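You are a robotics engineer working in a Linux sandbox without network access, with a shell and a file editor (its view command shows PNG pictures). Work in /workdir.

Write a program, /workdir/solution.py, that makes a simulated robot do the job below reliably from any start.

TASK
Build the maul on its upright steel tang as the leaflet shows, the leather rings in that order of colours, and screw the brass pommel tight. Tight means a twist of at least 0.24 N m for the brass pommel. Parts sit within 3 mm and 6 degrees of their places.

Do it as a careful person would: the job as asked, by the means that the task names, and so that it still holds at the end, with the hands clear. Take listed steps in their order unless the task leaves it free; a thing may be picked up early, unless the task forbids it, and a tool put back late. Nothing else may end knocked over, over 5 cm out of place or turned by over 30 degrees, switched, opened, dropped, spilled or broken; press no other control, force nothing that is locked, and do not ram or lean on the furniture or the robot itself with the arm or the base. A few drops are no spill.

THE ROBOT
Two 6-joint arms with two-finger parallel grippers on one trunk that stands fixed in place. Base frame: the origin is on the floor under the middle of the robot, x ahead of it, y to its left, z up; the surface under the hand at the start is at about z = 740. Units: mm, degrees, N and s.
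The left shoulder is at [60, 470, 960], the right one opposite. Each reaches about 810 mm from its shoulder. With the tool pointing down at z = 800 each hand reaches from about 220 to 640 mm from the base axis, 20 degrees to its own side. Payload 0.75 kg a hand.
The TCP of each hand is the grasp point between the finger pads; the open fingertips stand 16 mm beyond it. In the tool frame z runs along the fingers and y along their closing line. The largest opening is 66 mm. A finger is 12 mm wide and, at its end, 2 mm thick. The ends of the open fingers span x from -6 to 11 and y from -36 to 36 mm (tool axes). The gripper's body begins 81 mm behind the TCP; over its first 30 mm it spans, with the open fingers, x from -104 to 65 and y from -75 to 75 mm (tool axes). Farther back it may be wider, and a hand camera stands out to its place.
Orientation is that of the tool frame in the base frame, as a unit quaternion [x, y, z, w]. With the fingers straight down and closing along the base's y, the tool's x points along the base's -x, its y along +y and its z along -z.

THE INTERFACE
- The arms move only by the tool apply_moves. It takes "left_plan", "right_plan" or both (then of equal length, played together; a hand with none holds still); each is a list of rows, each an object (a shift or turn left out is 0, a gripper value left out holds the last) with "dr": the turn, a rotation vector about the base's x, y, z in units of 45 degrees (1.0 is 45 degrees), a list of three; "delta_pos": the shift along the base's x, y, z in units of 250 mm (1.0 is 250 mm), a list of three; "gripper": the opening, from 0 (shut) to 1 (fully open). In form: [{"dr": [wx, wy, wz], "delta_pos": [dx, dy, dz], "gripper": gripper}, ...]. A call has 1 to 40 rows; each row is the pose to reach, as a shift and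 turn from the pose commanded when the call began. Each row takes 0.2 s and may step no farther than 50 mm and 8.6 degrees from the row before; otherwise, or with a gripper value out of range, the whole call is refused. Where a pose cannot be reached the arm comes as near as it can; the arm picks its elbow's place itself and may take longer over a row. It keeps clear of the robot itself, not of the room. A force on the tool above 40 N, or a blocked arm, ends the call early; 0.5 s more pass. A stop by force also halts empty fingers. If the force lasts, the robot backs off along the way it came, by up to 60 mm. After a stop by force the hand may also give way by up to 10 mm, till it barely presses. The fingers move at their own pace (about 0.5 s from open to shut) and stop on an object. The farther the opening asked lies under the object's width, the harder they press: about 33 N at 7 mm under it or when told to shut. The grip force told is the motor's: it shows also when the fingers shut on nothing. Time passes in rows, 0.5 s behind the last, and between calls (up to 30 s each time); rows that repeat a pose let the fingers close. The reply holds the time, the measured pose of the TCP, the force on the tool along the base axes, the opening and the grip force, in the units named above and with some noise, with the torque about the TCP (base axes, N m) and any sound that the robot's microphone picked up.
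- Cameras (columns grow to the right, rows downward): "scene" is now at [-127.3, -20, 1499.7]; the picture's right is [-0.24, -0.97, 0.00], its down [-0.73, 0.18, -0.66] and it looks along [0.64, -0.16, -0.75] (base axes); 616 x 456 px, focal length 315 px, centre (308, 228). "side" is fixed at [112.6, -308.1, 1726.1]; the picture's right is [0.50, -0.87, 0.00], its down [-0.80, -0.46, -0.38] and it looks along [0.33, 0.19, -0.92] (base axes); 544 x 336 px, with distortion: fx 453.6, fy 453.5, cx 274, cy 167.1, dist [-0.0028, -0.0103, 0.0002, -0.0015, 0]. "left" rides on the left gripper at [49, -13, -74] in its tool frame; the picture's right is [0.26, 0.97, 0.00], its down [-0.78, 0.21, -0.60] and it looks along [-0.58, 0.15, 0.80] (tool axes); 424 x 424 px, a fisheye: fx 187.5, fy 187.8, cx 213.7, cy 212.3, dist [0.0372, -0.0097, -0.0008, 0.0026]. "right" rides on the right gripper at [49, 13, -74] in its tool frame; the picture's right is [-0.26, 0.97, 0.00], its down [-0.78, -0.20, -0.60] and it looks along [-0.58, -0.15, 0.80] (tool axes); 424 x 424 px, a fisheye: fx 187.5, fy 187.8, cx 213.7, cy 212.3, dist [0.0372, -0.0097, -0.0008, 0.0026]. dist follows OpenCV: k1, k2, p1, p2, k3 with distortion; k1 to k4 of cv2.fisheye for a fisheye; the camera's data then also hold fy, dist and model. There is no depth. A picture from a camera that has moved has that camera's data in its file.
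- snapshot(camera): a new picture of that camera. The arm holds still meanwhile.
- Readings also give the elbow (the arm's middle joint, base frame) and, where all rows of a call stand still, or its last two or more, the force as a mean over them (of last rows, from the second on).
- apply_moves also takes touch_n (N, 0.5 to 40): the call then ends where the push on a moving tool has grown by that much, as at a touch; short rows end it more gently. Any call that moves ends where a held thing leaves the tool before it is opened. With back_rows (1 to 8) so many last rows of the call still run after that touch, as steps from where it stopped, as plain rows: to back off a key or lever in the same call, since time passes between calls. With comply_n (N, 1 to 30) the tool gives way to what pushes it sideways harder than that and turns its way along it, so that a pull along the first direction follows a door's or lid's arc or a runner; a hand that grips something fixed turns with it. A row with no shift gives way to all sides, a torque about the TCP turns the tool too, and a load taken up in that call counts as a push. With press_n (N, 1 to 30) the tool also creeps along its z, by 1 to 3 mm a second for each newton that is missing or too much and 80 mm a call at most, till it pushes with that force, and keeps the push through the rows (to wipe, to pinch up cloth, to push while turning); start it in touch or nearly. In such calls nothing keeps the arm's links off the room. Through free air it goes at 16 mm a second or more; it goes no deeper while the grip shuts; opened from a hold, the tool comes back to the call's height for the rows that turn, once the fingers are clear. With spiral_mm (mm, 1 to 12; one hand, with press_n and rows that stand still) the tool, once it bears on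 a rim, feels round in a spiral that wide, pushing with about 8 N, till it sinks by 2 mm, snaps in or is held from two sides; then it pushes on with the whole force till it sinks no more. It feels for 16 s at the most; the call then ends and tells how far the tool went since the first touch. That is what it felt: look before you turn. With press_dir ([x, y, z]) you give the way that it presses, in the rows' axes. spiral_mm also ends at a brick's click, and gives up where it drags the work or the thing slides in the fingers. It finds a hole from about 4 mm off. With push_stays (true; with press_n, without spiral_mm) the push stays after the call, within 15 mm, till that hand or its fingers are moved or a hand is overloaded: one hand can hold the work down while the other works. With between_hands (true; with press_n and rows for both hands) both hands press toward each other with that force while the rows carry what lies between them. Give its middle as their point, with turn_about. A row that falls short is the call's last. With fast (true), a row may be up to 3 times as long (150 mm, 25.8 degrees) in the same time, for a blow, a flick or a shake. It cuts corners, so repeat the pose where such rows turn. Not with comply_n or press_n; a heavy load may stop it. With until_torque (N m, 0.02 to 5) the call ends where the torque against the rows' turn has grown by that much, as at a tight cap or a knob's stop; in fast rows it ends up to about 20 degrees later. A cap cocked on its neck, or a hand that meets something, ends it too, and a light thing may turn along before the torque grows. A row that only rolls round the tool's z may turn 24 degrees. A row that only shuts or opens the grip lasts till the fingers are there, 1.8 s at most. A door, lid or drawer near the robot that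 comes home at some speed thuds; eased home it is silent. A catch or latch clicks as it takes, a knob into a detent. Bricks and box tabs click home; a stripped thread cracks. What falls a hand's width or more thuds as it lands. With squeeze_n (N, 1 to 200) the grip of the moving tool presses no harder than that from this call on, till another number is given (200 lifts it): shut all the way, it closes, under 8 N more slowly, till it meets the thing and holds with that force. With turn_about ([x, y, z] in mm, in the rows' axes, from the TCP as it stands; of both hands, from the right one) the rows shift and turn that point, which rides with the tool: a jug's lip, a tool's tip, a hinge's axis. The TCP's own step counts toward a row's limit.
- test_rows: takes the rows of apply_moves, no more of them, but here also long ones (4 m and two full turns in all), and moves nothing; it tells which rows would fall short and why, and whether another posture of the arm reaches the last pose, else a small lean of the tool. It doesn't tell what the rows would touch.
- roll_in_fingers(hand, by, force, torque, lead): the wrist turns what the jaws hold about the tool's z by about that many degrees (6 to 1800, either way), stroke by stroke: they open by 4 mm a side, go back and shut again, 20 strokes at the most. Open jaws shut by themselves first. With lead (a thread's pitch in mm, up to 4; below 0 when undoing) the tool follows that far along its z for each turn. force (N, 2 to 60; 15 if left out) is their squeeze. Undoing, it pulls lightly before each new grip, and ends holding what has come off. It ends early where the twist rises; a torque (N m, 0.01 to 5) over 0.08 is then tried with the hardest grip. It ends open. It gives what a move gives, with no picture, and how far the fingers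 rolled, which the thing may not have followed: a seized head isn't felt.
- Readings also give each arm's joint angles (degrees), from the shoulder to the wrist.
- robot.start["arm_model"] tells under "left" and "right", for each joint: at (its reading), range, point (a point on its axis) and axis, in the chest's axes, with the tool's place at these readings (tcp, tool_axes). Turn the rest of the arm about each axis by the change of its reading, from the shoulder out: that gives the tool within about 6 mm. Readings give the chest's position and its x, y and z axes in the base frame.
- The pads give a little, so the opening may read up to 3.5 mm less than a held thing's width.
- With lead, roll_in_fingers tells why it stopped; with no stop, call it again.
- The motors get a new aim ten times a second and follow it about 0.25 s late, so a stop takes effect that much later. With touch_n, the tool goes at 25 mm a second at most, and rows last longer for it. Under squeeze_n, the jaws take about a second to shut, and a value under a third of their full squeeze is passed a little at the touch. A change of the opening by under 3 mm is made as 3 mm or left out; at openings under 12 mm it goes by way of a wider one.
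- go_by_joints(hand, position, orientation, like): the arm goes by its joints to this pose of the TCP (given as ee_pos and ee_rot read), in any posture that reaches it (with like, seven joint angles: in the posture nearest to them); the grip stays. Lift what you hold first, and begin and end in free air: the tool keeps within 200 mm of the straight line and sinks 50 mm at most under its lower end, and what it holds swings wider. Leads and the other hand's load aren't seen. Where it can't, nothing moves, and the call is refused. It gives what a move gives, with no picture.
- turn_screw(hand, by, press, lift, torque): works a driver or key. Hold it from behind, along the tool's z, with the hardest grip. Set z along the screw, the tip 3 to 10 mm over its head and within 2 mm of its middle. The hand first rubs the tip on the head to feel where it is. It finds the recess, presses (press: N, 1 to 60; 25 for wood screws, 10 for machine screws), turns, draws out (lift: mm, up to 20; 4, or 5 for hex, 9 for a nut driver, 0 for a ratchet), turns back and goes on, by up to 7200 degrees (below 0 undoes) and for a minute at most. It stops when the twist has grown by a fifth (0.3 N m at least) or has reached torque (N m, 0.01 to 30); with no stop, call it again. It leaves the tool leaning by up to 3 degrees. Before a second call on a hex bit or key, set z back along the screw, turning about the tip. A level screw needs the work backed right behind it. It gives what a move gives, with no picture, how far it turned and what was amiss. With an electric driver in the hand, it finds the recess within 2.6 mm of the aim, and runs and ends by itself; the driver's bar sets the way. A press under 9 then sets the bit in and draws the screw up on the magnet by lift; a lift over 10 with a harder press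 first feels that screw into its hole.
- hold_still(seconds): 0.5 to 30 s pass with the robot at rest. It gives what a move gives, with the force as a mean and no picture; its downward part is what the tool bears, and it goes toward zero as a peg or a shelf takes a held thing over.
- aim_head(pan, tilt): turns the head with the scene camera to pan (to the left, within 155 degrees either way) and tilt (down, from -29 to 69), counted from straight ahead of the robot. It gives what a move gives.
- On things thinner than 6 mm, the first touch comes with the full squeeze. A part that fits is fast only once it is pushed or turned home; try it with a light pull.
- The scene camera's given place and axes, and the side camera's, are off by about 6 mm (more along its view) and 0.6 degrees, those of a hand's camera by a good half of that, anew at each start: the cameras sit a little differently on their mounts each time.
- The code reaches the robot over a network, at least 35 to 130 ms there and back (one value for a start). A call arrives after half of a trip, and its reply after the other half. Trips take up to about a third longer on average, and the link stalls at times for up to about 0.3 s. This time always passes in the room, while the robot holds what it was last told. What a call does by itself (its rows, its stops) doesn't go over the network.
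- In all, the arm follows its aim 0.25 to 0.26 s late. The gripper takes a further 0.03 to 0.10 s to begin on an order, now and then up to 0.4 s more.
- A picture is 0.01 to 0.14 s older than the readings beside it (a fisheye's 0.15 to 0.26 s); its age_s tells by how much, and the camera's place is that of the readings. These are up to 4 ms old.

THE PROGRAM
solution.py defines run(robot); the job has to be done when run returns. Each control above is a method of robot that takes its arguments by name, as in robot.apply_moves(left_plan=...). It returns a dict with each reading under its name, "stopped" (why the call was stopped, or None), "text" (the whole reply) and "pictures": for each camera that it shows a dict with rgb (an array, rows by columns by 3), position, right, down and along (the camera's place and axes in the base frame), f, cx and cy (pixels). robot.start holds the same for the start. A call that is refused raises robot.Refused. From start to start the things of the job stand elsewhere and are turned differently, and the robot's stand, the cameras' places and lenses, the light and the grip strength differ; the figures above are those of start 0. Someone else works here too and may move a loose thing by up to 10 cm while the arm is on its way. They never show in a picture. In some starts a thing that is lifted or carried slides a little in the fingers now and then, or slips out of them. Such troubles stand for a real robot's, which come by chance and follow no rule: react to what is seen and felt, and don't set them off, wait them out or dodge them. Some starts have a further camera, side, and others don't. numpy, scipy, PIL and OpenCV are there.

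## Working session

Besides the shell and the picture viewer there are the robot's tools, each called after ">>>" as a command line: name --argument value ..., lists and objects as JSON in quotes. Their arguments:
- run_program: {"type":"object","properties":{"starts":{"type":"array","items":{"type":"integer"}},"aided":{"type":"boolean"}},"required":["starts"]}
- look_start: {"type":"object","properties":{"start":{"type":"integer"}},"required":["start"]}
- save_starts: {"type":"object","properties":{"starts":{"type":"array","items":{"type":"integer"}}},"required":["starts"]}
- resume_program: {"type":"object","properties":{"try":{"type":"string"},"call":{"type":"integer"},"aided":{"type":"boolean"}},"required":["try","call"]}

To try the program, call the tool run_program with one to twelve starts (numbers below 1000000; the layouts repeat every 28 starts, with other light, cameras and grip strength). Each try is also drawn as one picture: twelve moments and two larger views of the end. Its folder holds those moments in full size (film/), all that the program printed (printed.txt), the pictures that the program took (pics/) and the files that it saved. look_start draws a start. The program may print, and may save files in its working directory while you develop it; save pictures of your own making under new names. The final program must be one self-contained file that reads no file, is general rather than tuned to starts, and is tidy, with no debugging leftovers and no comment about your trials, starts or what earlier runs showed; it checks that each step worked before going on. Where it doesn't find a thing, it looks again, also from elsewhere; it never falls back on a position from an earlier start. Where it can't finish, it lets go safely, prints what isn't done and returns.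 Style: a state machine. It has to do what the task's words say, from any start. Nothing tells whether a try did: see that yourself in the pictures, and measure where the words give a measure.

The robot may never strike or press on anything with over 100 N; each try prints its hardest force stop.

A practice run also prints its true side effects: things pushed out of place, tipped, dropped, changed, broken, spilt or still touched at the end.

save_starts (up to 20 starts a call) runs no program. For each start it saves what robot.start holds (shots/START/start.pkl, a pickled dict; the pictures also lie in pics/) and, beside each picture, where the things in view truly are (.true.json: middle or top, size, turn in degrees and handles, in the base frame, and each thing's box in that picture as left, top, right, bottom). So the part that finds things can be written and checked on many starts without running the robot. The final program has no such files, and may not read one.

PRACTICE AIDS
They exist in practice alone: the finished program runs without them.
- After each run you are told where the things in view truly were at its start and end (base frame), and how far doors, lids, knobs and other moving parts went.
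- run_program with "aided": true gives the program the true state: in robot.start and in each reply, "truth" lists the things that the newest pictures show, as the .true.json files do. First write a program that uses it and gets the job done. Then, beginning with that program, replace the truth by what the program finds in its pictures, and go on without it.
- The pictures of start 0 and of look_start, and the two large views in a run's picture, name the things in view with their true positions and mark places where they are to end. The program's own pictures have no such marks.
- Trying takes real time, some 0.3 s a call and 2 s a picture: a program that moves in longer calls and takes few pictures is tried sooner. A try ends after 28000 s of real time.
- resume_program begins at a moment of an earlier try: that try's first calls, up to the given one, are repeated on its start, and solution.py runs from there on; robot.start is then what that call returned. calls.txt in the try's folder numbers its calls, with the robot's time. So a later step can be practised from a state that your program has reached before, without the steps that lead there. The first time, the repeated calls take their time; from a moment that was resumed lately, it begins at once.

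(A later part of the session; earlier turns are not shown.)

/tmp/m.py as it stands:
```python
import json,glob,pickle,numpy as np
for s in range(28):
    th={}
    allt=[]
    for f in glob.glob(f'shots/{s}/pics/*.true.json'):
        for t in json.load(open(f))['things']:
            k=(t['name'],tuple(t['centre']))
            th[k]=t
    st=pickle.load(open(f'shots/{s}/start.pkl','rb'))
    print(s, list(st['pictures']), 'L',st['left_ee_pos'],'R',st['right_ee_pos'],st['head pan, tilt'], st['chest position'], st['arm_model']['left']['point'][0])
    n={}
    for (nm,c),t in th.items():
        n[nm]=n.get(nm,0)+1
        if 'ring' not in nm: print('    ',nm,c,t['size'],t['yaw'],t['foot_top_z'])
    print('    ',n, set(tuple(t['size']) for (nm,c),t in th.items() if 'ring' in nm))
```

View /workdir/v/m0.png

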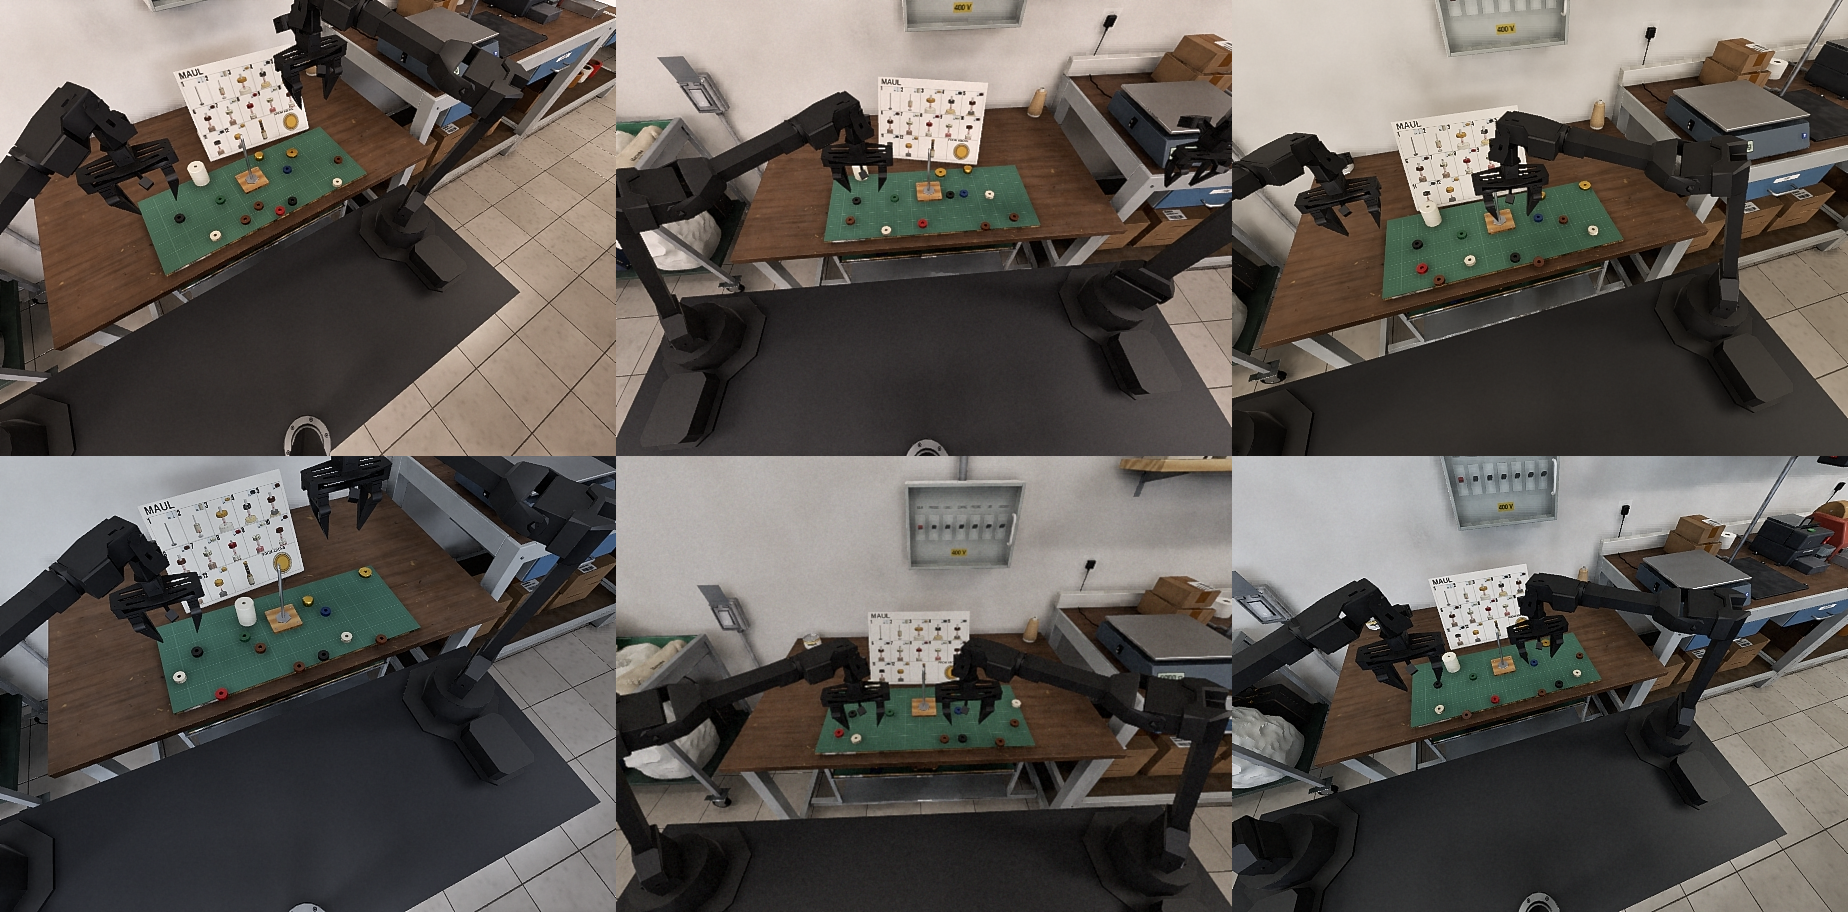

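View /workdir/v/m6.png

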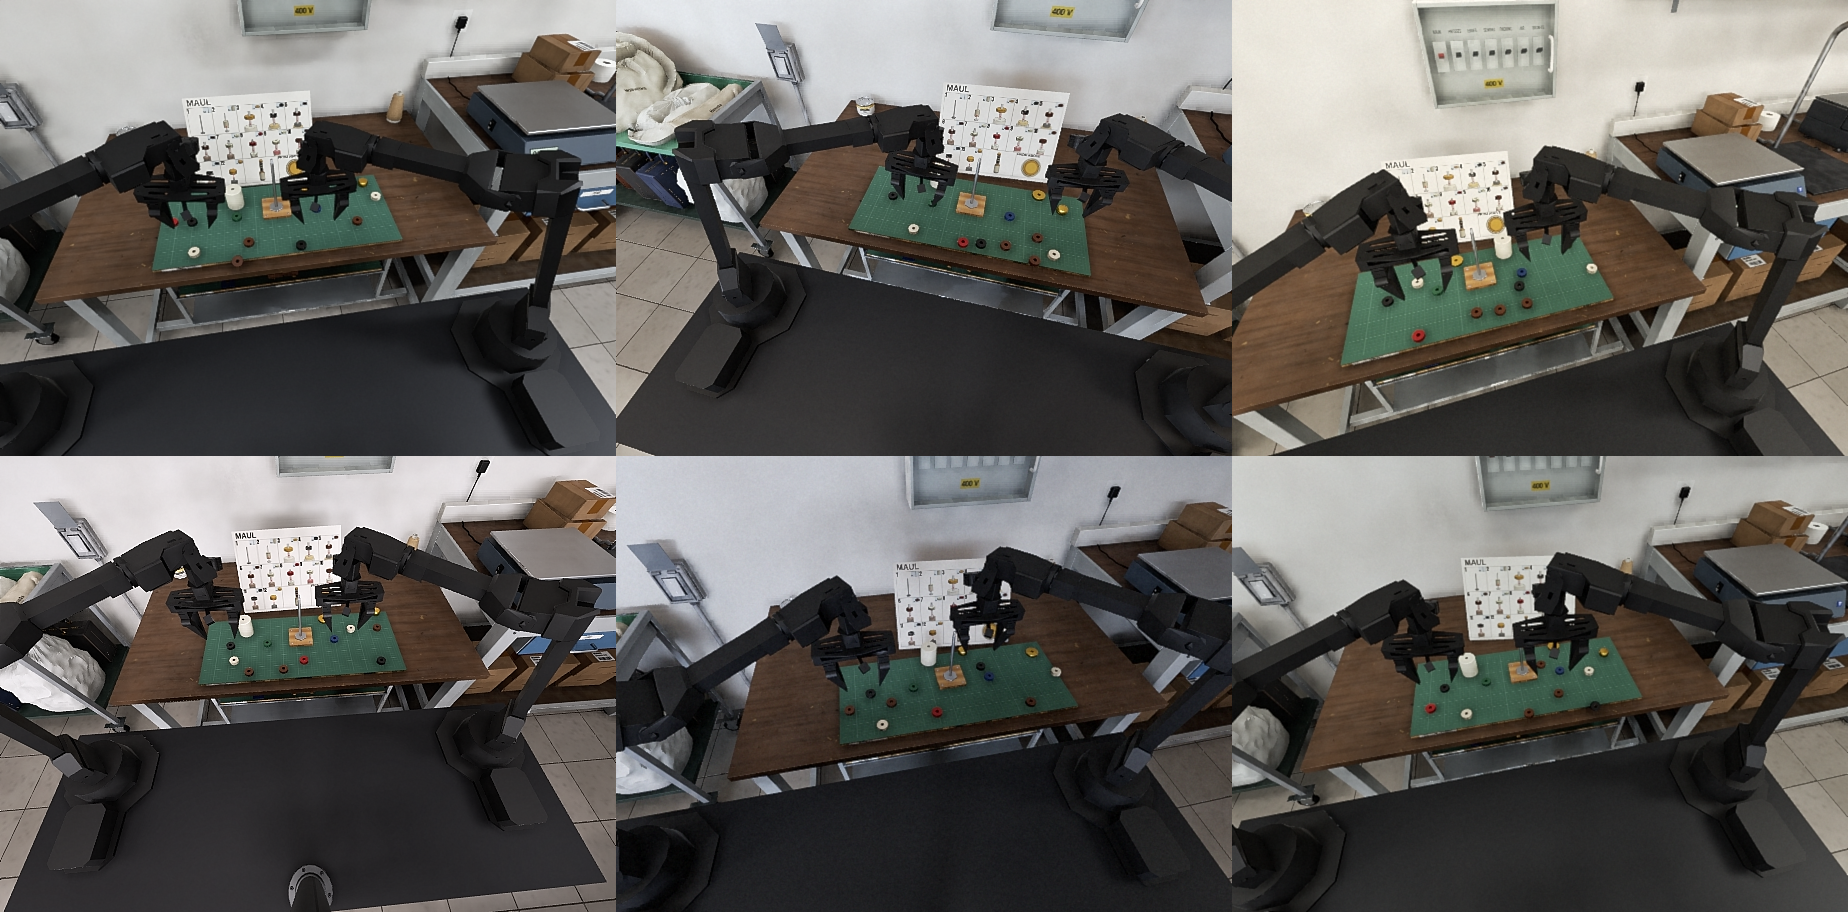

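```bash
cd /workdir; python3 /tmp/m.py | grep -v "brass\|maul head" | tail -50; python3 -c "
from PIL import Image
W=Image.new('RGB',(544*3,336*3))
for i in range(9):
    im=Image.open(f'shots/{i+1}/pics/000_side.png')
    W.paste(im,((i%3)*544,(i//3)*336))
W.save(f'v/side.png')
"
```

```text
     maul tang (516.0, -228.0, 853.0) [42.0, 48.0, 201.0] -90.0 [752.0, 953.0]
     maul board (481.0, -228.0, 750.0) [740.0, 310.0, 21.0] -90.0 [740.0, 761.0]
12 ['scene', 'right', 'left', 'side'] L [326.6, 136.0, 1038.0] R [264.9, -116.3, 1083.7] [-11.1, 49.5] [0.0, -0.2, 960.0] [60.0, 470.0, -48.0]
     maul tang (566.0, -78.0, 853.0) [42.0, 48.0, 201.0] -90.0 [752.0, 953.0]
     maul board (531.0, -78.0, 750.0) [740.0, 310.0, 21.0] -90.0 [740.0, 761.0]
13 ['scene', 'right', 'left', 'side'] L [279.4, 74.9, 1058.9] R [318.9, -151.4, 1041.9] [-3.7, 47.3] [0.0, 0.1, 960.1] [60.0, 470.0, -48.0]
     maul tang (516.0, -128.0, 853.0) [42.0, 48.0, 201.0] -90.0 [752.0, 953.0]
     maul board (481.0, -128.0, 750.0) [740.0, 310.0, 21.0] -90.0 [740.0, 761.0]
14 ['scene', 'right', 'left', 'side'] L [348.1, 58.1, 1001.2] R [335.4, -249.6, 1070.2] [-2.8, 61.8] [0.0, -0.1, 959.9] [60.0, 470.0, -48.0]
     maul tang (466.0, -128.0, 853.0) [42.0, 48.0, 201.0] -90.0 [752.0, 953.0]
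     maul board (431.0, -128.0, 750.0) [740.0, 310.0, 21.0] -90.0 [740.0, 761.0]
     maul leaflet (703.0, -122.0, 873.0) [420.0, 193.0, 265.0] -91.0 [740.0, 1005.0]
15 ['scene', 'right', 'left', 'side'] L [280.1, 73.0, 1052.2] R [310.2, -731.8, 1020.7] [0.2, 42.4] [0.0, -0.1, 960.1] [60.0, 470.0, -48.0]
     maul tang (566.0, -78.0, 853.0) [42.0, 48.0, 201.0] -90.0 [752.0, 953.0]
     maul board (531.0, -78.0, 750.0) [740.0, 310.0, 21.0] -90.0 [740.0, 761.0]
16 ['scene', 'right', 'left', 'side'] L [302.5, 183.9, 1117.0] R [275.7, -83.7, 1063.6] [3.9, 40.5] [0.0, -0.0, 960.1] [60.0, 470.0, -48.0]
     maul tang (566.0, 22.0, 853.0) [42.0, 48.0, 201.0] -90.0 [752.0, 953.0]
     maul board (531.0, 22.0, 750.0) [740.0, 310.0, 21.0] -90.0 [740.0, 761.0]
17 ['scene', 'right', 'left', 'side'] L [328.0, 132.0, 1047.7] R [333.1, -115.0, 1022.8] [-9.0, 44.8] [-0.1, 0.0, 960.0] [60.0, 470.0, -48.0]
     maul tang (566.0, -78.0, 853.0) [42.0, 48.0, 201.0] -90.0 [752.0, 953.0]
     maul board (531.0, -78.0, 750.0) [740.0, 310.0, 21.0] -90.0 [740.0, 761.0]
18 ['scene', 'right', 'left', 'side'] L [312.2, 168.0, 1104.4] R [368.6, -662.8, 1071.8] [2.9, 40.9] [-0.2, 0.0, 960.0] [60.0, 470.0, -48.0]
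     maul tang (616.0, 72.0, 853.0) [42.0, 48.0, 201.0] -90.0 [752.0, 953.0]
19 ['scene', 'right', 'left', 'side'] L [287.1, 34.3, 1035.7] R [283.3, -212.3, 1118.9] [-20.8, 53.7] [0.1, -0.1, 959.9] [60.0, 470.0, -48.1]
     maul tang (466.0, -178.0, 853.0) [42.0, 48.0, 201.0] -90.0 [752.0, 953.0]
     maul board (431.0, -178.0, 750.0) [740.0, 310.0, 21.0] -90.0 [740.0, 761.0]
20 ['scene', 'right', 'left', 'side'] L [313.9, 730.0, 1069.8] R [337.2, -101.9, 1002.3] [-9.1, 48.2] [-0.1, -0.1, 959.8] [60.0, 470.0, -48.0]
     maul tang (566.0, -78.0, 853.0) [42.0, 48.0, 201.0] -90.0 [752.0, 953.0]
     maul board (531.0, -78.0, 750.0) [740.0, 310.0, 21.0] -90.0 [740.0, 761.0]
21 ['scene', 'right', 'left', 'side'] L [259.3, 130.6, 1090.1] R [372.9, -186.7, 1003.3] [-11.2, 40.0] [-0.1, 0.0, 960.1] [60.0, 470.0, -48.1]
     maul tang (566.0, -78.0, 853.0) [42.0, 48.0, 201.0] -90.0 [752.0, 953.0]
     maul board (531.0, -78.0, 750.0) [740.0, 310.0, 21.0] -90.0 [740.0, 761.0]
22 ['scene', 'right', 'left', 'side'] L [277.4, 84.9, 1053.3] R [311.1, -168.6, 1114.0] [-16.9, 51.2] [0.1, -0.1, 960.0] [60.0, 470.0, -48.0]
     maul tang (516.0, -128.0, 853.0) [42.0, 48.0, 201.0] -90.0 [752.0, 953.0]
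     maul board (481.0, -128.0, 750.0) [740.0, 310.0, 21.0] -90.0 [740.0, 761.0]
23 ['scene', 'right', 'left', 'side'] L [341.7, 88.7, 1029.9] R [307.1, -176.3, 1072.9] [-1.3, 53.6] [0.0, -0.1, 959.8] [60.0, 470.0, -48.0]
     maul tang (516.0, -228.0, 853.0) [42.0, 48.0, 201.0] -90.0 [752.0, 953.0]
     maul board (481.0, -228.0, 750.0) [740.0, 310.0, 21.0] -90.0 [740.0, 761.0]
24 ['scene', 'right', 'left', 'side'] L [348.5, 55.5, 1001.2] R [330.7, -256.6, 1118.2] [-15.5, 54.0] [-0.1, 0.0, 959.9] [60.0, 470.0, -48.1]
     maul tang (466.0, -78.0, 853.0) [42.0, 48.0, 201.0] -90.0 [752.0, 953.0]
     maul board (431.0, -78.0, 750.0) [740.0, 310.0, 21.0] -90.0 [740.0, 761.0]
25 ['scene', 'right', 'left', 'side'] L [272.2, 100.9, 1066.1] R [315.3, -161.3, 1105.2] [-6.7, 48.3] [-0.1, -0.0, 960.1] [60.0, 470.0, -48.0]
     maul tang (516.0, -28.0, 853.0) [42.0, 48.0, 201.0] -90.0 [752.0, 953.0]
     maul board (481.0, -28.0, 750.0) [740.0, 310.0, 21.0] -90.0 [740.0, 761.0]
26 ['scene', 'right', 'left', 'side'] L [276.2, 87.1, 1074.5] R [271.2, -99.8, 1061.4] [-5.1, 54.0] [0.1, 0.0, 960.0] [60.0, 470.0, -48.1]
     maul tang (516.0, -128.0, 853.0) [42.0, 48.0, 201.0] -90.0 [752.0, 953.0]
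     maul board (481.0, -128.0, 750.0) [740.0, 310.0, 21.0] -90.0 [740.0, 761.0]
27 ['scene', 'right', 'left', 'side'] L [263.7, 120.2, 1067.0] R [308.0, -173.3, 1076.7] [-15.1, 40.4] [0.1, 0.1, 960.1] [60.0, 470.0, -48.1]
     maul tang (566.0, -78.0, 853.0) [42.0, 48.0, 201.0] -90.0 [752.0, 953.0]
     maul board (531.0, -78.0, 750.0) [740.0, 310.0, 21.0] -90.0 [740.0, 761.0]
```

>>> look_start --start 4

```text
time: 0.0
left_ee_pos: [350.2, 45.8, 1001.2]
left_ee_rot: [0.002, 1.0, 0.011, -0.007]
left_force: [0.1, -0.1, 0.0]
left_wrist_torque: [-0.06, -0.03, 0.02]
left_width: 66.0
left_finger_force: 0.1
left_joint angles: [55.6, 34.8, 0.0, 49.7, 0.0, 96.9, 55.4]
left_elbow: [184.0, 288.1, 1172.1]
right_ee_pos: [363.3, -316.2, 1123.9]
right_ee_rot: [-0.001, 1.0, -0.004, -0.009]
right_force: [0.7, -0.3, -0.5]
right_wrist_torque: [0.0, 0.01, -0.04]
right_width: 66.0
right_finger_force: 0.0
right_joint angles: [26.9, -1.7, 0.0, 79.8, 0.0, 103.1, 26.8]
right_elbow: [105.0, -447.2, 1262.0]
chest position: [-0.1, 0.0, 960.1]
chest axes: [[1.0, 0.0, 0.0], [0.0, 1.0, 0.0], [0.0, 0.0, 1.0]]
head pan, tilt: [-23.2, 58.5]
pictures: runs/003_start4/pics/000_scene.png, runs/003_start4/pics/000_right.png, runs/003_start4/pics/000_left.png, runs/003_start4/pics/000_side.png
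```

View /workdir/v/side.png

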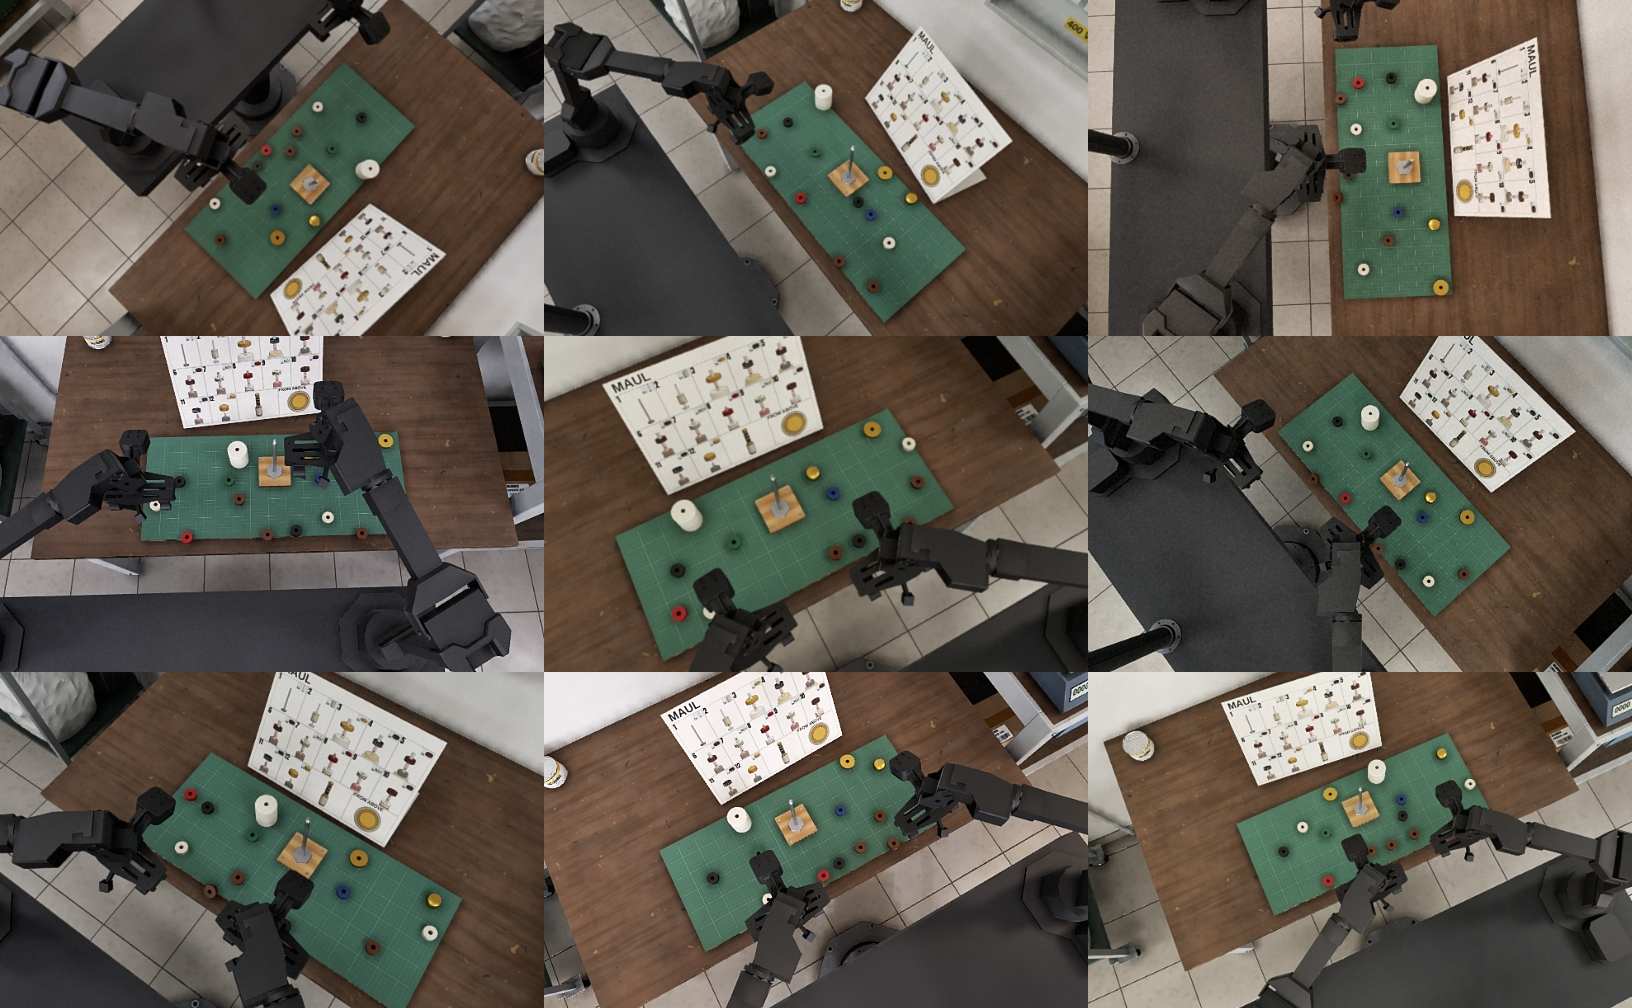

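```bash
cd /workdir; cat > lib0.py <<'E'
import numpy as np, time
from scipy.spatial.transform import Rotation as Rot
DOWN = Rot.from_quat([0,1,0,0])
class Arm:
    def __init__(s, robot, side):
        s.r=robot; s.side=side; s.last=robot.start
        s.p=np.array(robot.start[side+'_ee_pos']); s.R=Rot.from_quat(robot.start[side+'_ee_rot'])
    def pos(s): return np.array(s.last[s.side+'_ee_pos'])
    def rot(s): return Rot.from_quat(s.last[s.side+'_ee_rot'])
    def move(s,p,R=None,g=None,step=35,astep=7,hold=1,**kw):
        R=s.R if R is None else R
        d=np.array(p,float)-s.p; w=(R*s.R.inv()).as_rotvec(degrees=True)
        n=int(max(1,np.ceil(np.linalg.norm(d)/step),np.ceil(np.linalg.norm(w)/astep)))
        rows=[]
        for i in list(range(1,n+1))+[n]*hold:
            row={'delta_pos':list(d*i/n/250),'dr':list(w*i/n/45)}
            if g is not None: row['gripper']=g
            rows.append(row)
        s.last=s.r.apply_moves(**{s.side+'_plan':rows},**kw)
        s.p=np.array(p,float); s.R=R
        print(s.side,'cmd',np.round(s.p,1),'got',s.pos(),'rot err',np.round((s.rot()*R.inv()).as_rotvec(degrees=True),1),'F',s.last[s.side+'_force'],'stop',s.last['stopped'],'t',s.last['time'], list(s.last.get('pictures',{})))
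        return s.last
def ori(yaw,tilt):
    return Rot.from_euler('z',yaw,degrees=True)*Rot.from_euler('y',-tilt,degrees=True)*DOWN
E
cat lib0.py > solution.py; cat >> solution.py <<'E'
def run(robot):
    T={t['name']:t for t in robot.start['truth']}
    print(robot.start['truth'])
    tang=np.array(T['maul tang']['centre'])
    R=Arm(robot,'right'); L=Arm(robot,'left')
    L.move([300,400,1080],ori(0,0))
    R.move([tang[0]-50,tang[1]-80,1080],ori(0,0))
    print(R.last['text'])
    robot.snapshot(camera='right')
    R.move([tang[0]+130,tang[1]-80,1040],ori(0,20))
    robot.snapshot(camera='right')
    R.move([tang[0]+170,tang[1]-80,1000],ori(0,20))
    robot.snapshot(camera='right')
    R.move([tang[0]+190,tang[1]-170,960],ori(0,20))
    robot.snapshot(camera='right')
    R.move([tang[0]+190,tang[1]+10,1000],ori(0,20))
    robot.snapshot(camera='right')
    R.move([tang[0],tang[1],1020],ori(0,0))
    robot.snapshot(camera='right')
    R.move([tang[0],tang[1],980],ori(0,0))
    robot.snapshot(camera='right')
    R.move([tang[0],tang[1],1020],ori(0,0))
    R.move([350,-500,1080],ori(0,0))
    robot.aim_head(pan=-14,tilt=38)
    robot.snapshot(camera='scene')
    robot.snapshot(camera='side')
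E
```

```text
(no output)
```

>>> run_program --starts '[0]' --aided true

```text
start 0: the program ran to its end; ended at 19 s after 20 calls; force stops 0; side effects: none; picture: runs/004_start0/film.png
truly, at the start (base frame, mm): maul head middle [513.0, 39.0, 787.0], turned -141.0 degrees; brass collar middle [554.0, -360.0, 757.0], turned 39.0 degrees; leather grip ring middle [441.0, 92.0, 758.0], turned -90.0 degrees; leather grip ring middle [385.0, -476.0, 758.0], turned -62.0 degrees; leather grip ring middle [351.0, -135.0, 758.0], turned 56.0 degrees; leather grip ring middle [337.0, -417.0, 758.0], turned -85.0 degrees; leather grip ring middle [492.0, -76.0, 758.0], turned -158.0 degrees; leather grip ring middle [283.0, -169.0, 758.0], turned -8.0 degrees; leather grip ring middle [352.0, 8.0, 758.0], turned 79.0 degrees; leather grip ring middle [294.0, -347.0, 758.0], turned 32.0 degrees; brass pommel middle [504.0, -282.0, 763.0], turned -66.0 degrees; maul tang middle [466.0, -178.0, 853.0], turned -90.0 degrees; spare grip ring middle [441.0, -308.0, 758.0], turned -90.0 degrees; maul board middle [431.0, -178.0, 750.0], turned -90.0 degrees; spare grip ring middle [441.0, -48.0, 758.0], turned -90.0 degrees; maul leaflet middle [741.0, -258.0, 873.0], turned -91.0 degrees
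truly, at the end (base frame, mm): maul head middle [513.0, 39.0, 787.0], turned -141.0 degrees; brass collar middle [554.0, -360.0, 757.0], turned 39.0 degrees; leather grip ring middle [441.0, 92.0, 758.0], turned -90.0 degrees; leather grip ring middle [385.0, -476.0, 758.0], turned -62.0 degrees; leather grip ring middle [351.0, -135.0, 758.0], turned 56.0 degrees; leather grip ring middle [337.0, -417.0, 758.0], turned -85.0 degrees; leather grip ring middle [492.0, -76.0, 758.0], turned -158.0 degrees; leather grip ring middle [283.0, -169.0, 758.0], turned -8.0 degrees; leather grip ring middle [352.0, 8.0, 758.0], turned 79.0 degrees; leather grip ring middle [294.0, -347.0, 758.0], turned 32.0 degrees; brass pommel middle [504.0, -282.0, 763.0], turned -66.0 degrees; spare grip ring middle [441.0, -308.0, 758.0], turned -90.0 degrees
'size': [32.0, 32.0, 12.0], 'yaw': -90.0, 'tilt': 0, 'foot_top_z': [752.0, 764.0]}, {'name': 'maul board', 'centre': [431.0, -178.0, 750.0], 'size': [740.0, 310.0, 21.0], 'yaw': -90.0, 'tilt': 0, 'foot_top_z': [740.0, 761.0]}, {'name': 'spare grip ring', 'centre': [441.0, -48.0, 758.0], 'size': [32.0, 32.0, 12.0], 'yaw': -90.0, 'tilt': 0, 'foot_top_z': [752.0, 764.0]}, {'name': 'maul leaflet', 'centre': [741.0, -258.0, 873.0], 'size': [420.0, 193.0, 265.0], 'yaw': -91.0, 'tilt': 0, 'foot_top_z': [740.0, 1005.0]}]
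left cmd [ 300.  400. 1080.] got [ 301.6  396.7 1085.6] rot err [-0.9  0.2  0. ] F [3.9, -2.1, 2.0] stop None t 3.0 []
right cmd [ 416. -258. 1080.] got [ 414.3 -257.9 1078.6] rot err [-0.1  0.2  0.2] F [-5.7, -3.8, -3.9] stop None t 4.1 []
time: 4.1
left_ee_pos: [301.4, 396.7, 1085.5]
left_ee_rot: [0.0, 1.0, -0.008, -0.003]
left_force: [3.8, -2.5, 1.9]
left_wrist_torque: [0.04, -0.06, 0.05]
left_width: 65.9
left_finger_force: 0.1
left_joint angles: [16.1, -20.0, 0.0, 105.6, 0.9, 94.4, 16.1]
left_elbow: [15.0, 483.0, 1261.9]
right_ee_pos: [414.3, -257.9, 1078.6]
right_ee_rot: [-0.002, 1.0, -0.001, -0.002]
right_force: [-5.7, -3.8, -3.9]
right_wrist_torque: [0.02, -0.05, 0.02]
right_width: 65.9
right_finger_force: 0.0
right_joint angles: [30.9, 11.0, 0.0, 72.2, 0.0, 97.0, 30.6]
right_elbow: [159.1, -410.0, 1243.0]
right joints allow a turn about the tool's z of: [140.0, -200.0]
chest position: [-0.0, 0.2, 960.2]
chest axes: [[1.0, 0.0, 0.0], [0.0, 1.0, 0.0], [0.0, 0.0, 1.0]]
head pan, tilt: [-14.1, 48.6]
right cmd [ 596. -258. 1040.] got [ 591.7 -256.2 1036.1] rot err [0.2 0.8 0.2] F [-9.1, -4.0, -3.4] stop None t 6.2 []
right cmd [ 636. -258. 1000.] got [ 632.7 -256.7  995.5] rot err [0.1 0.7 0.1] F [-12.0, -5.2, -3.6] stop None t 7.4 []
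right cmd [ 656. -348.  960.] got [ 653.3 -348.3  944. ] rot err [ 0.1  1.5 -0.1] F [12.7, 2.6, 0.3] stop None t 8.8 []
right cmd [ 656. -168. 1000.] got [ 653.5 -254.5  972.3] rot err [-0.1  1.   0.7] F [-6.3, -2.7, -0.5] stop None t 10.3 []
right cmd [ 466. -178. 1020.] got [ 467.3 -266.1  992.5] rot err [-0.2  0.3  0.1] F [7.3, 4.0, 1.1] stop None t 12.5 []
right cmd [ 466. -178.  980.] got [ 465.3 -266.7  961.4] rot err [ 0.2 -0.3  0.1] F [2.4, 0.9, 2.2] stop None t 13.7 []
right cmd [ 466. -178. 1020.] got [ 463.4 -267.5  987.8] rot err [-0.6  1.1  0.1] F [0.4, -0.3, -3.5] stop None t 15.0 []
right cmd [ 350. -500. 1080.] got [ 347.2 -585.1 1055.7] rot err [1.4 0.9 0. ] F [0.3, 0.3, -2.6] stop None t 17.7 []
```

```bash
cd /workdir; ls -R runs/004_start0 | head -60; cat runs/004_start0/calls.txt | cut -c1-300; head -c 1500 runs/004_start0/printed.txt
```

```text
runs/004_start0:
calls.txt
film
film.png
pics
printed.txt
solution.py

runs/004_start0/film:
00_0s.png
01_0s.png
02_6s.png
03_6s.png
04_12s.png
05_12s.png
06_18s.png
07_18s.png
08_19s.png
09_19s.png
10_19s.png
11_19s.png

runs/004_start0/pics:
000_left.json
000_left.png
000_right.json
000_right.png
000_scene.json
000_scene.png
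000_side.json
000_side.png
003_right.json
003_right.png
006_right.json
006_right.png
008_right.json
008_right.png
010_right.json
010_right.png
012_right.json
012_right.png
015_right.json
015_right.png
017_right.json
017_right.png
022_scene.json
022_scene.png
023_side.json
023_side.png
1 3.0 s apply_moves
2 4.1 s apply_moves
3 4.2 s snapshot
4 6.2 s apply_moves
5 6.2 s snapshot
6 7.4 s apply_moves
7 7.4 s snapshot
8 8.8 s apply_moves
9 8.9 s snapshot
10 10.3 s apply_moves
11 10.3 s snapshot
12 12.5 s apply_moves
13 12.6 s snapshot
14 13.7 s apply_moves
15 13.8 s snapshot
16 15.0 s apply_moves
17 17.7 s apply_moves
18 18.9 s aim_head
19 19.2 s snapshot
20 19.2 s snapshot
[{'name': 'maul head', 'centre': [513.0, 39.0, 787.0], 'size': [54.0, 54.0, 70.0], 'yaw': -141.0, 'tilt': 0, 'foot_top_z': [752.0, 822.0]}, {'name': 'brass collar', 'centre': [554.0, -360.0, 757.0], 'size': [44.0, 44.0, 10.0], 'yaw': 39.0, 'tilt': 0, 'foot_top_z': [752.0, 762.0]}, {'name': 'leather grip ring', 'centre': [441.0, 92.0, 758.0], 'size': [32.0, 32.0, 12.0], 'yaw': -90.0, 'tilt': 0, 'foot_top_z': [752.0, 764.0]}, {'name': 'leather grip ring', 'centre': [385.0, -476.0, 758.0], 'size': [32.0, 32.0, 12.0], 'yaw': -62.0, 'tilt': 0, 'foot_top_z': [752.0, 764.0]}, {'name': 'leather grip ring', 'centre': [351.0, -135.0, 758.0], 'size': [32.0, 32.0, 12.0], 'yaw': 56.0, 'tilt': 0, 'foot_top_z': [752.0, 764.0]}, {'name': 'leather grip ring', 'centre': [337.0, -417.0, 758.0], 'size': [32.0, 32.0, 12.0], 'yaw': -85.0, 'tilt': 0, 'foot_top_z': [752.0, 764.0]}, {'name': 'leather grip ring', 'centre': [492.0, -76.0, 758.0], 'size': [32.0, 32.0, 12.0], 'yaw': -158.0, 'tilt': 0, 'foot_top_z': [752.0, 764.0]}, {'name': 'leather grip ring', 'centre': [283.0, -169.0, 758.0], 'size': [32.0, 32.0, 12.0], 'yaw': -8.0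, 'tilt': 0, 'foot_top_z': [752.0, 764.0]}, {'name': 'leather grip ring', 'centre': [352.0, 8.0, 758.0], 'size': [32.0, 32.0, 12.0], 'yaw': 79.0, 'tilt': 0, 'foot_top_z': [752.0, 764.0]}, {'name': 'leather grip ring', 'centre': [294.0, -347.0, 758.0], 'size': [32.0, 32.0, 12.0], 'yaw': 32.0, 'tilt': 0, 'foot_top_z': [752.0, 764.0]}, {'name': 'brass pommel', 'centre': [504.0, 
```

View /workdir/runs/004_start0/film.png

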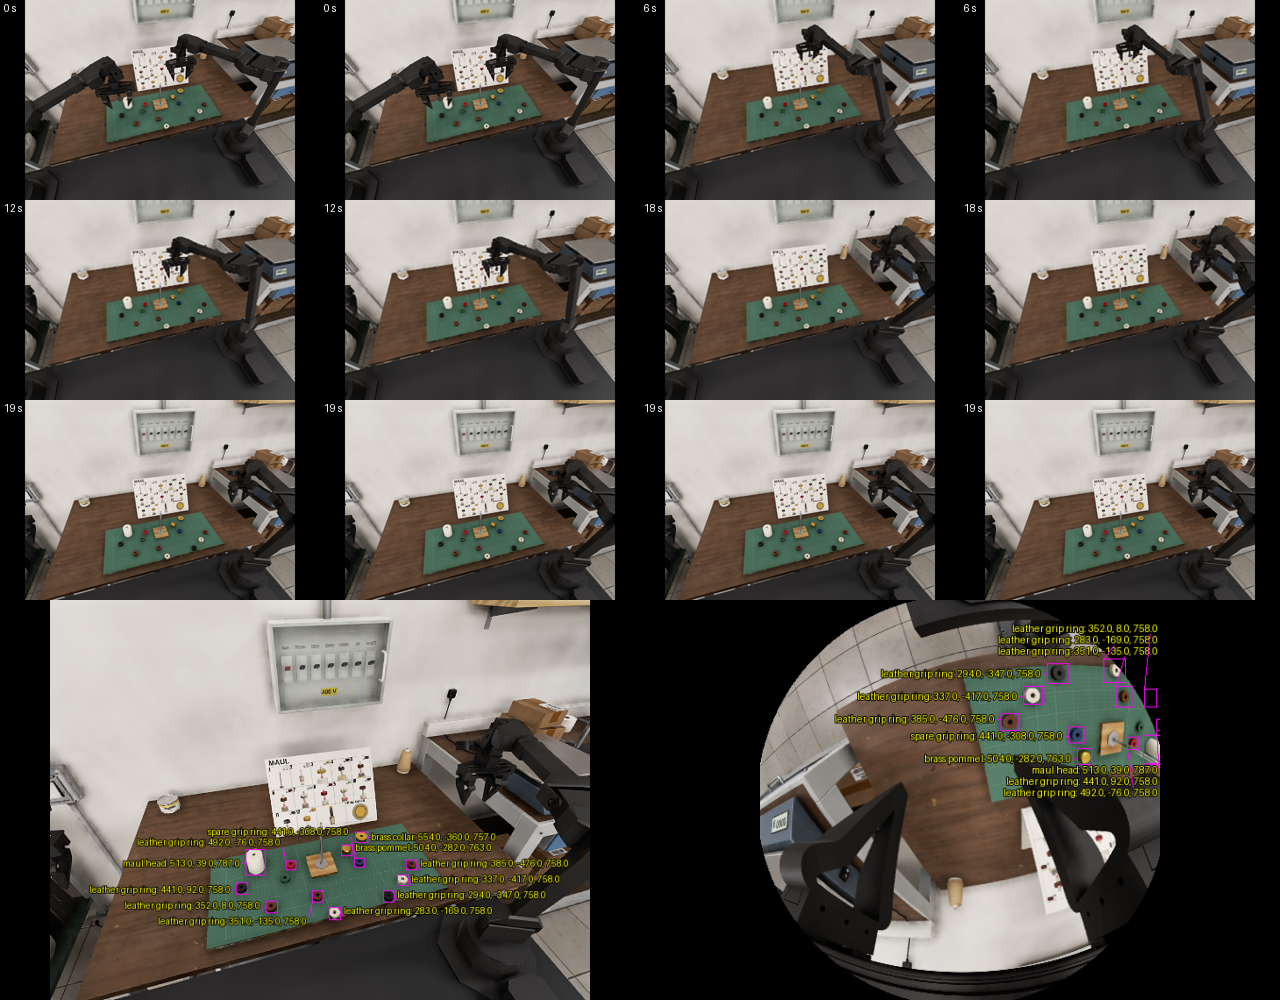

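```bash
cd /workdir; cat > mont.py <<'E'
import sys
from PIL import Image, ImageDraw
def mont(files,out,cols=3,scale=1.0,rot=False,crop=None):
    ims=[]
    for f in files:
        im=Image.open(f).convert('RGB')
        if crop: im=im.crop(crop)
        if rot: im=im.rotate(180)
        im=im.resize((int(im.width*scale),int(im.height*scale)),Image.BICUBIC)
        ImageDraw.Draw(im).text((2,2),f.split('/')[-1],fill=(255,255,0))
        ims.append(im)
    w=max(i.width for i in ims); h=max(i.height for i in ims)
    rows=(len(ims)+cols-1)//cols
    W=Image.new('RGB',(w*cols,h*rows))
    for i,im in enumerate(ims): W.paste(im,((i%cols)*w,(i//cols)*h))
    W.save(out)
if __name__=='__main__':
    import argparse
    a=argparse.ArgumentParser(); a.add_argument('files',nargs='+'); a.add_argument('-o',default='v/a.png'); a.add_argument('-c',type=int,default=3); a.add_argument('-s',type=float,default=1); a.add_argument('-r',action='store_true'); a.add_argument('--crop')
    a=a.parse_args()
    mont(a.files,a.o,a.c,a.s,a.r,tuple(map(int,a.crop.split(','))) if a.crop else None)
E
python3 mont.py runs/004_start0/pics/0{03,06,08,10,12,17}_right.png -r -s 1.5
```

```text
(no output)
```

View /workdir/v/a.png

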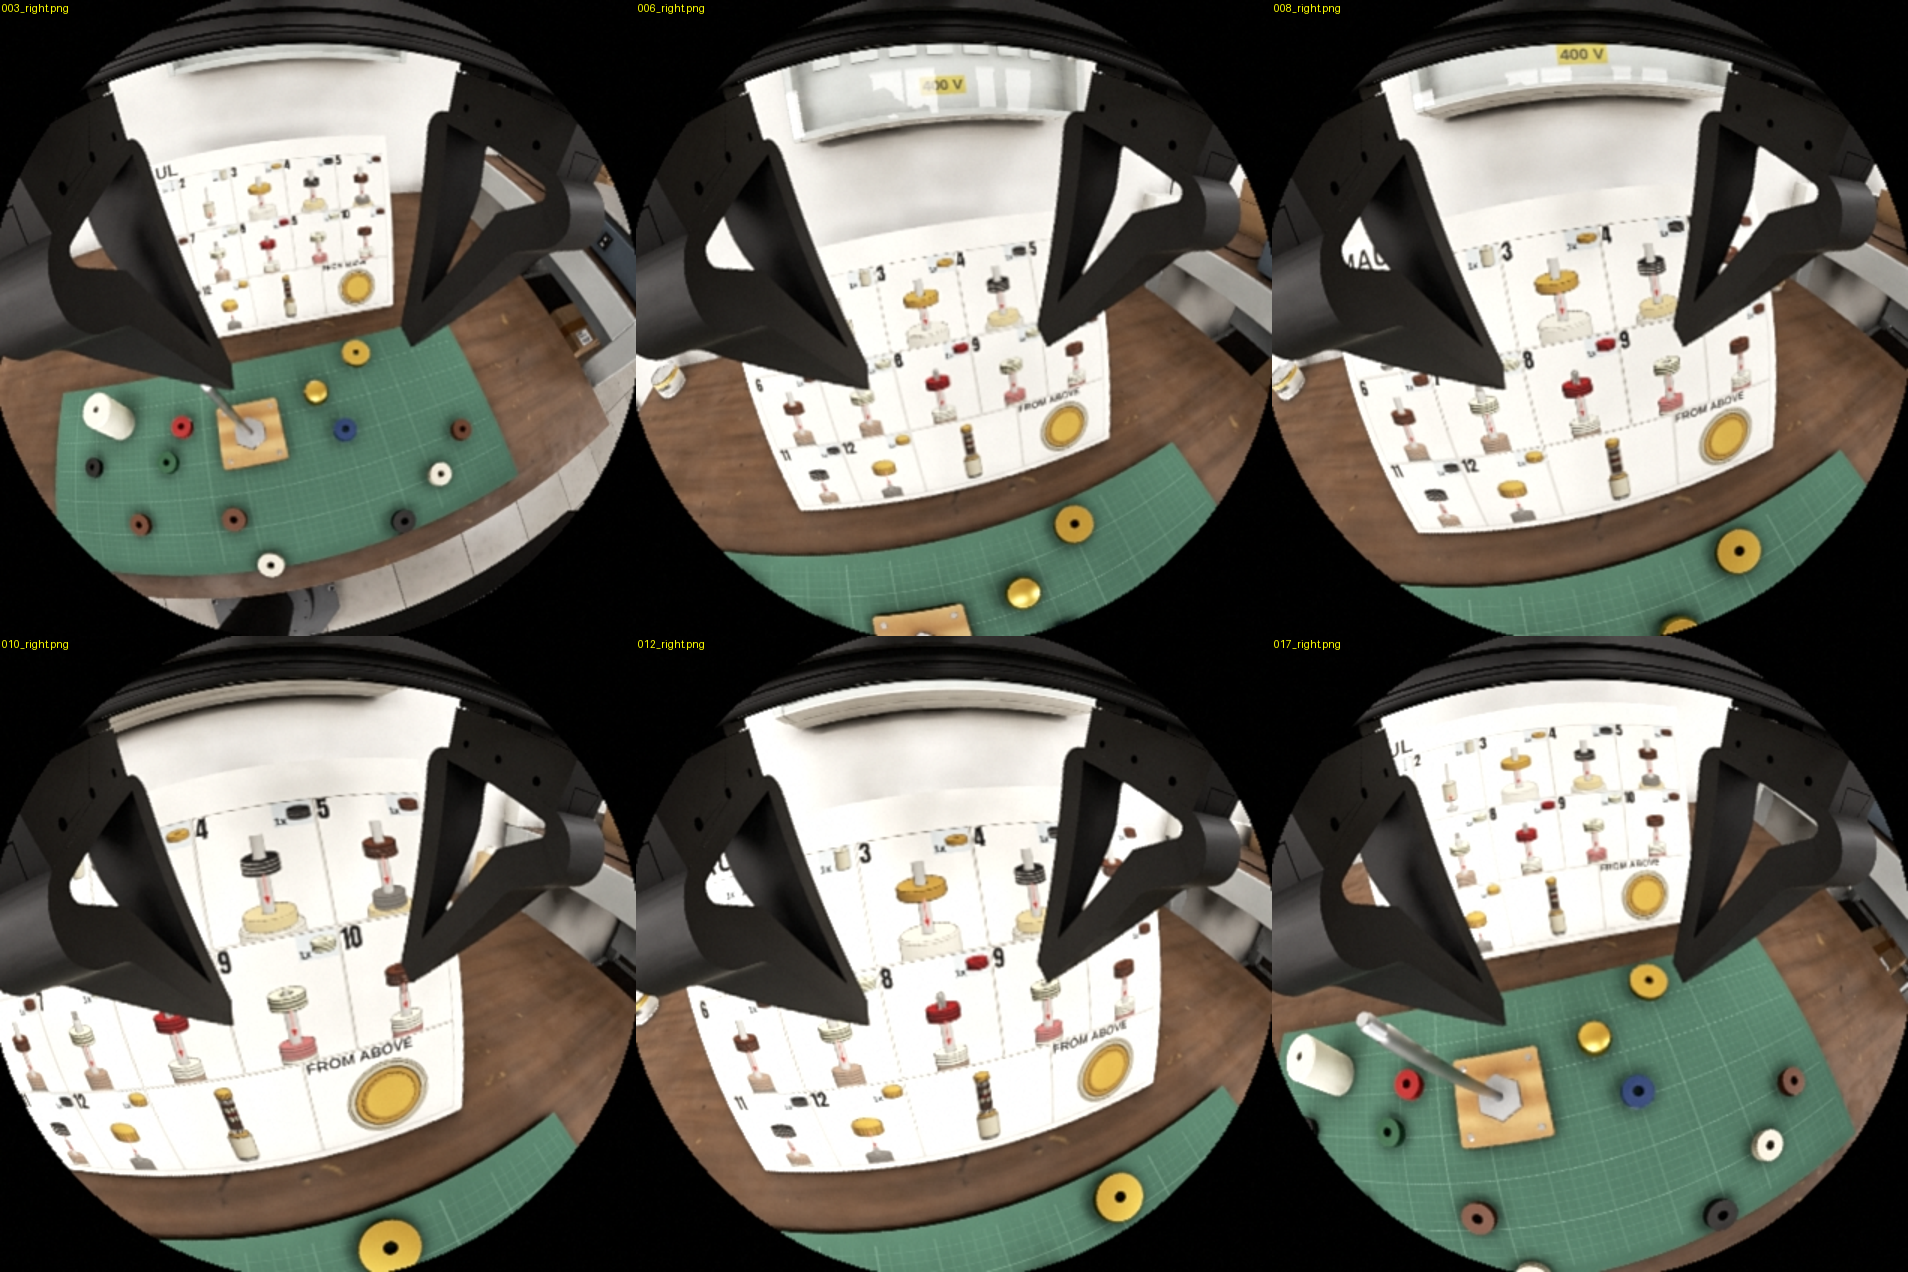

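```bash
cd /workdir; cat > /tmp/l.py <<'E'
import json,glob,pickle,numpy as np,cv2
from PIL import Image
W=Image.new('RGB',(7*280,4*230))
for s in range(28):
    st=pickle.load(open(f'shots/{s}/start.pkl','rb'))
    th=[t for f in glob.glob(f'shots/{s}/pics/*.true.json') for t in json.load(open(f))['things']]
    tang=np.array([t for t in th if t['name']=='maul tang'][0]['centre'])
    p=st['pictures']['scene']
    P=tang+[250,-20,20]-p['position']
    u=p['cx']+p['f']*P@p['right']/(P@p['along']); v=p['cy']+p['f']*P@p['down']/(P@p['along'])
    im=Image.fromarray(p['rgb']).crop((int(u-85),int(v-70),int(u+85),int(v+70))).resize((280,230),Image.BICUBIC)
    W.paste(im,((s%7)*280,(s//7)*230))
W.save('v/a.png')
import matplotlib; matplotlib.use('Agg')
import matplotlib.pyplot as plt
fig,ax=plt.subplots(4,7,figsize=(21,11))
for s in range(28):
    th={(t['name'],tuple(t['centre'])):t for f in glob.glob(f'shots/{s}/pics/*.true.json') for t in json.load(open(f))['things']}
    a=ax[s//7][s%7]
    for (n,c),t in th.items():
        col={'maul head':'k','brass collar':'orange','brass pommel':'gold','maul tang':'r','leather grip ring':'brown','spare grip ring':'g'}.get(n)
        if col: a.add_patch(plt.Circle((-c[1],c[0]),t['size'][0]/2,color=col))
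        if n=='maul tang': a.add_patch(plt.Rectangle((-c[1]-370,c[0]-35-155),740,310,fill=False)); tg=c
    for y in (470,-470):
        a.add_patch(plt.Circle((y,60),600,fill=False,color='b')); a.add_patch(plt.Circle((y,60),740,fill=False,color='c'))
    a.set_xlim(-480,650); a.set_ylim(0,800); a.set_aspect('equal'); a.set_title(f'{s} R{np.hypot(tg[0]-60,tg[1]+470):.0f} L{np.hypot(tg[0]-60,tg[1]-470):.0f}')
plt.tight_layout(); plt.savefig('v/b.png',dpi=95)
E
python3 /tmp/l.py
```

```text
Traceback (most recent call last):
  File "/tmp/l.py", line 14, in <module>
    import matplotlib; matplotlib.use('Agg')
    ^^^^^^^^^^^^^^^^^
ModuleNotFoundError: No module named 'matplotlib'
```

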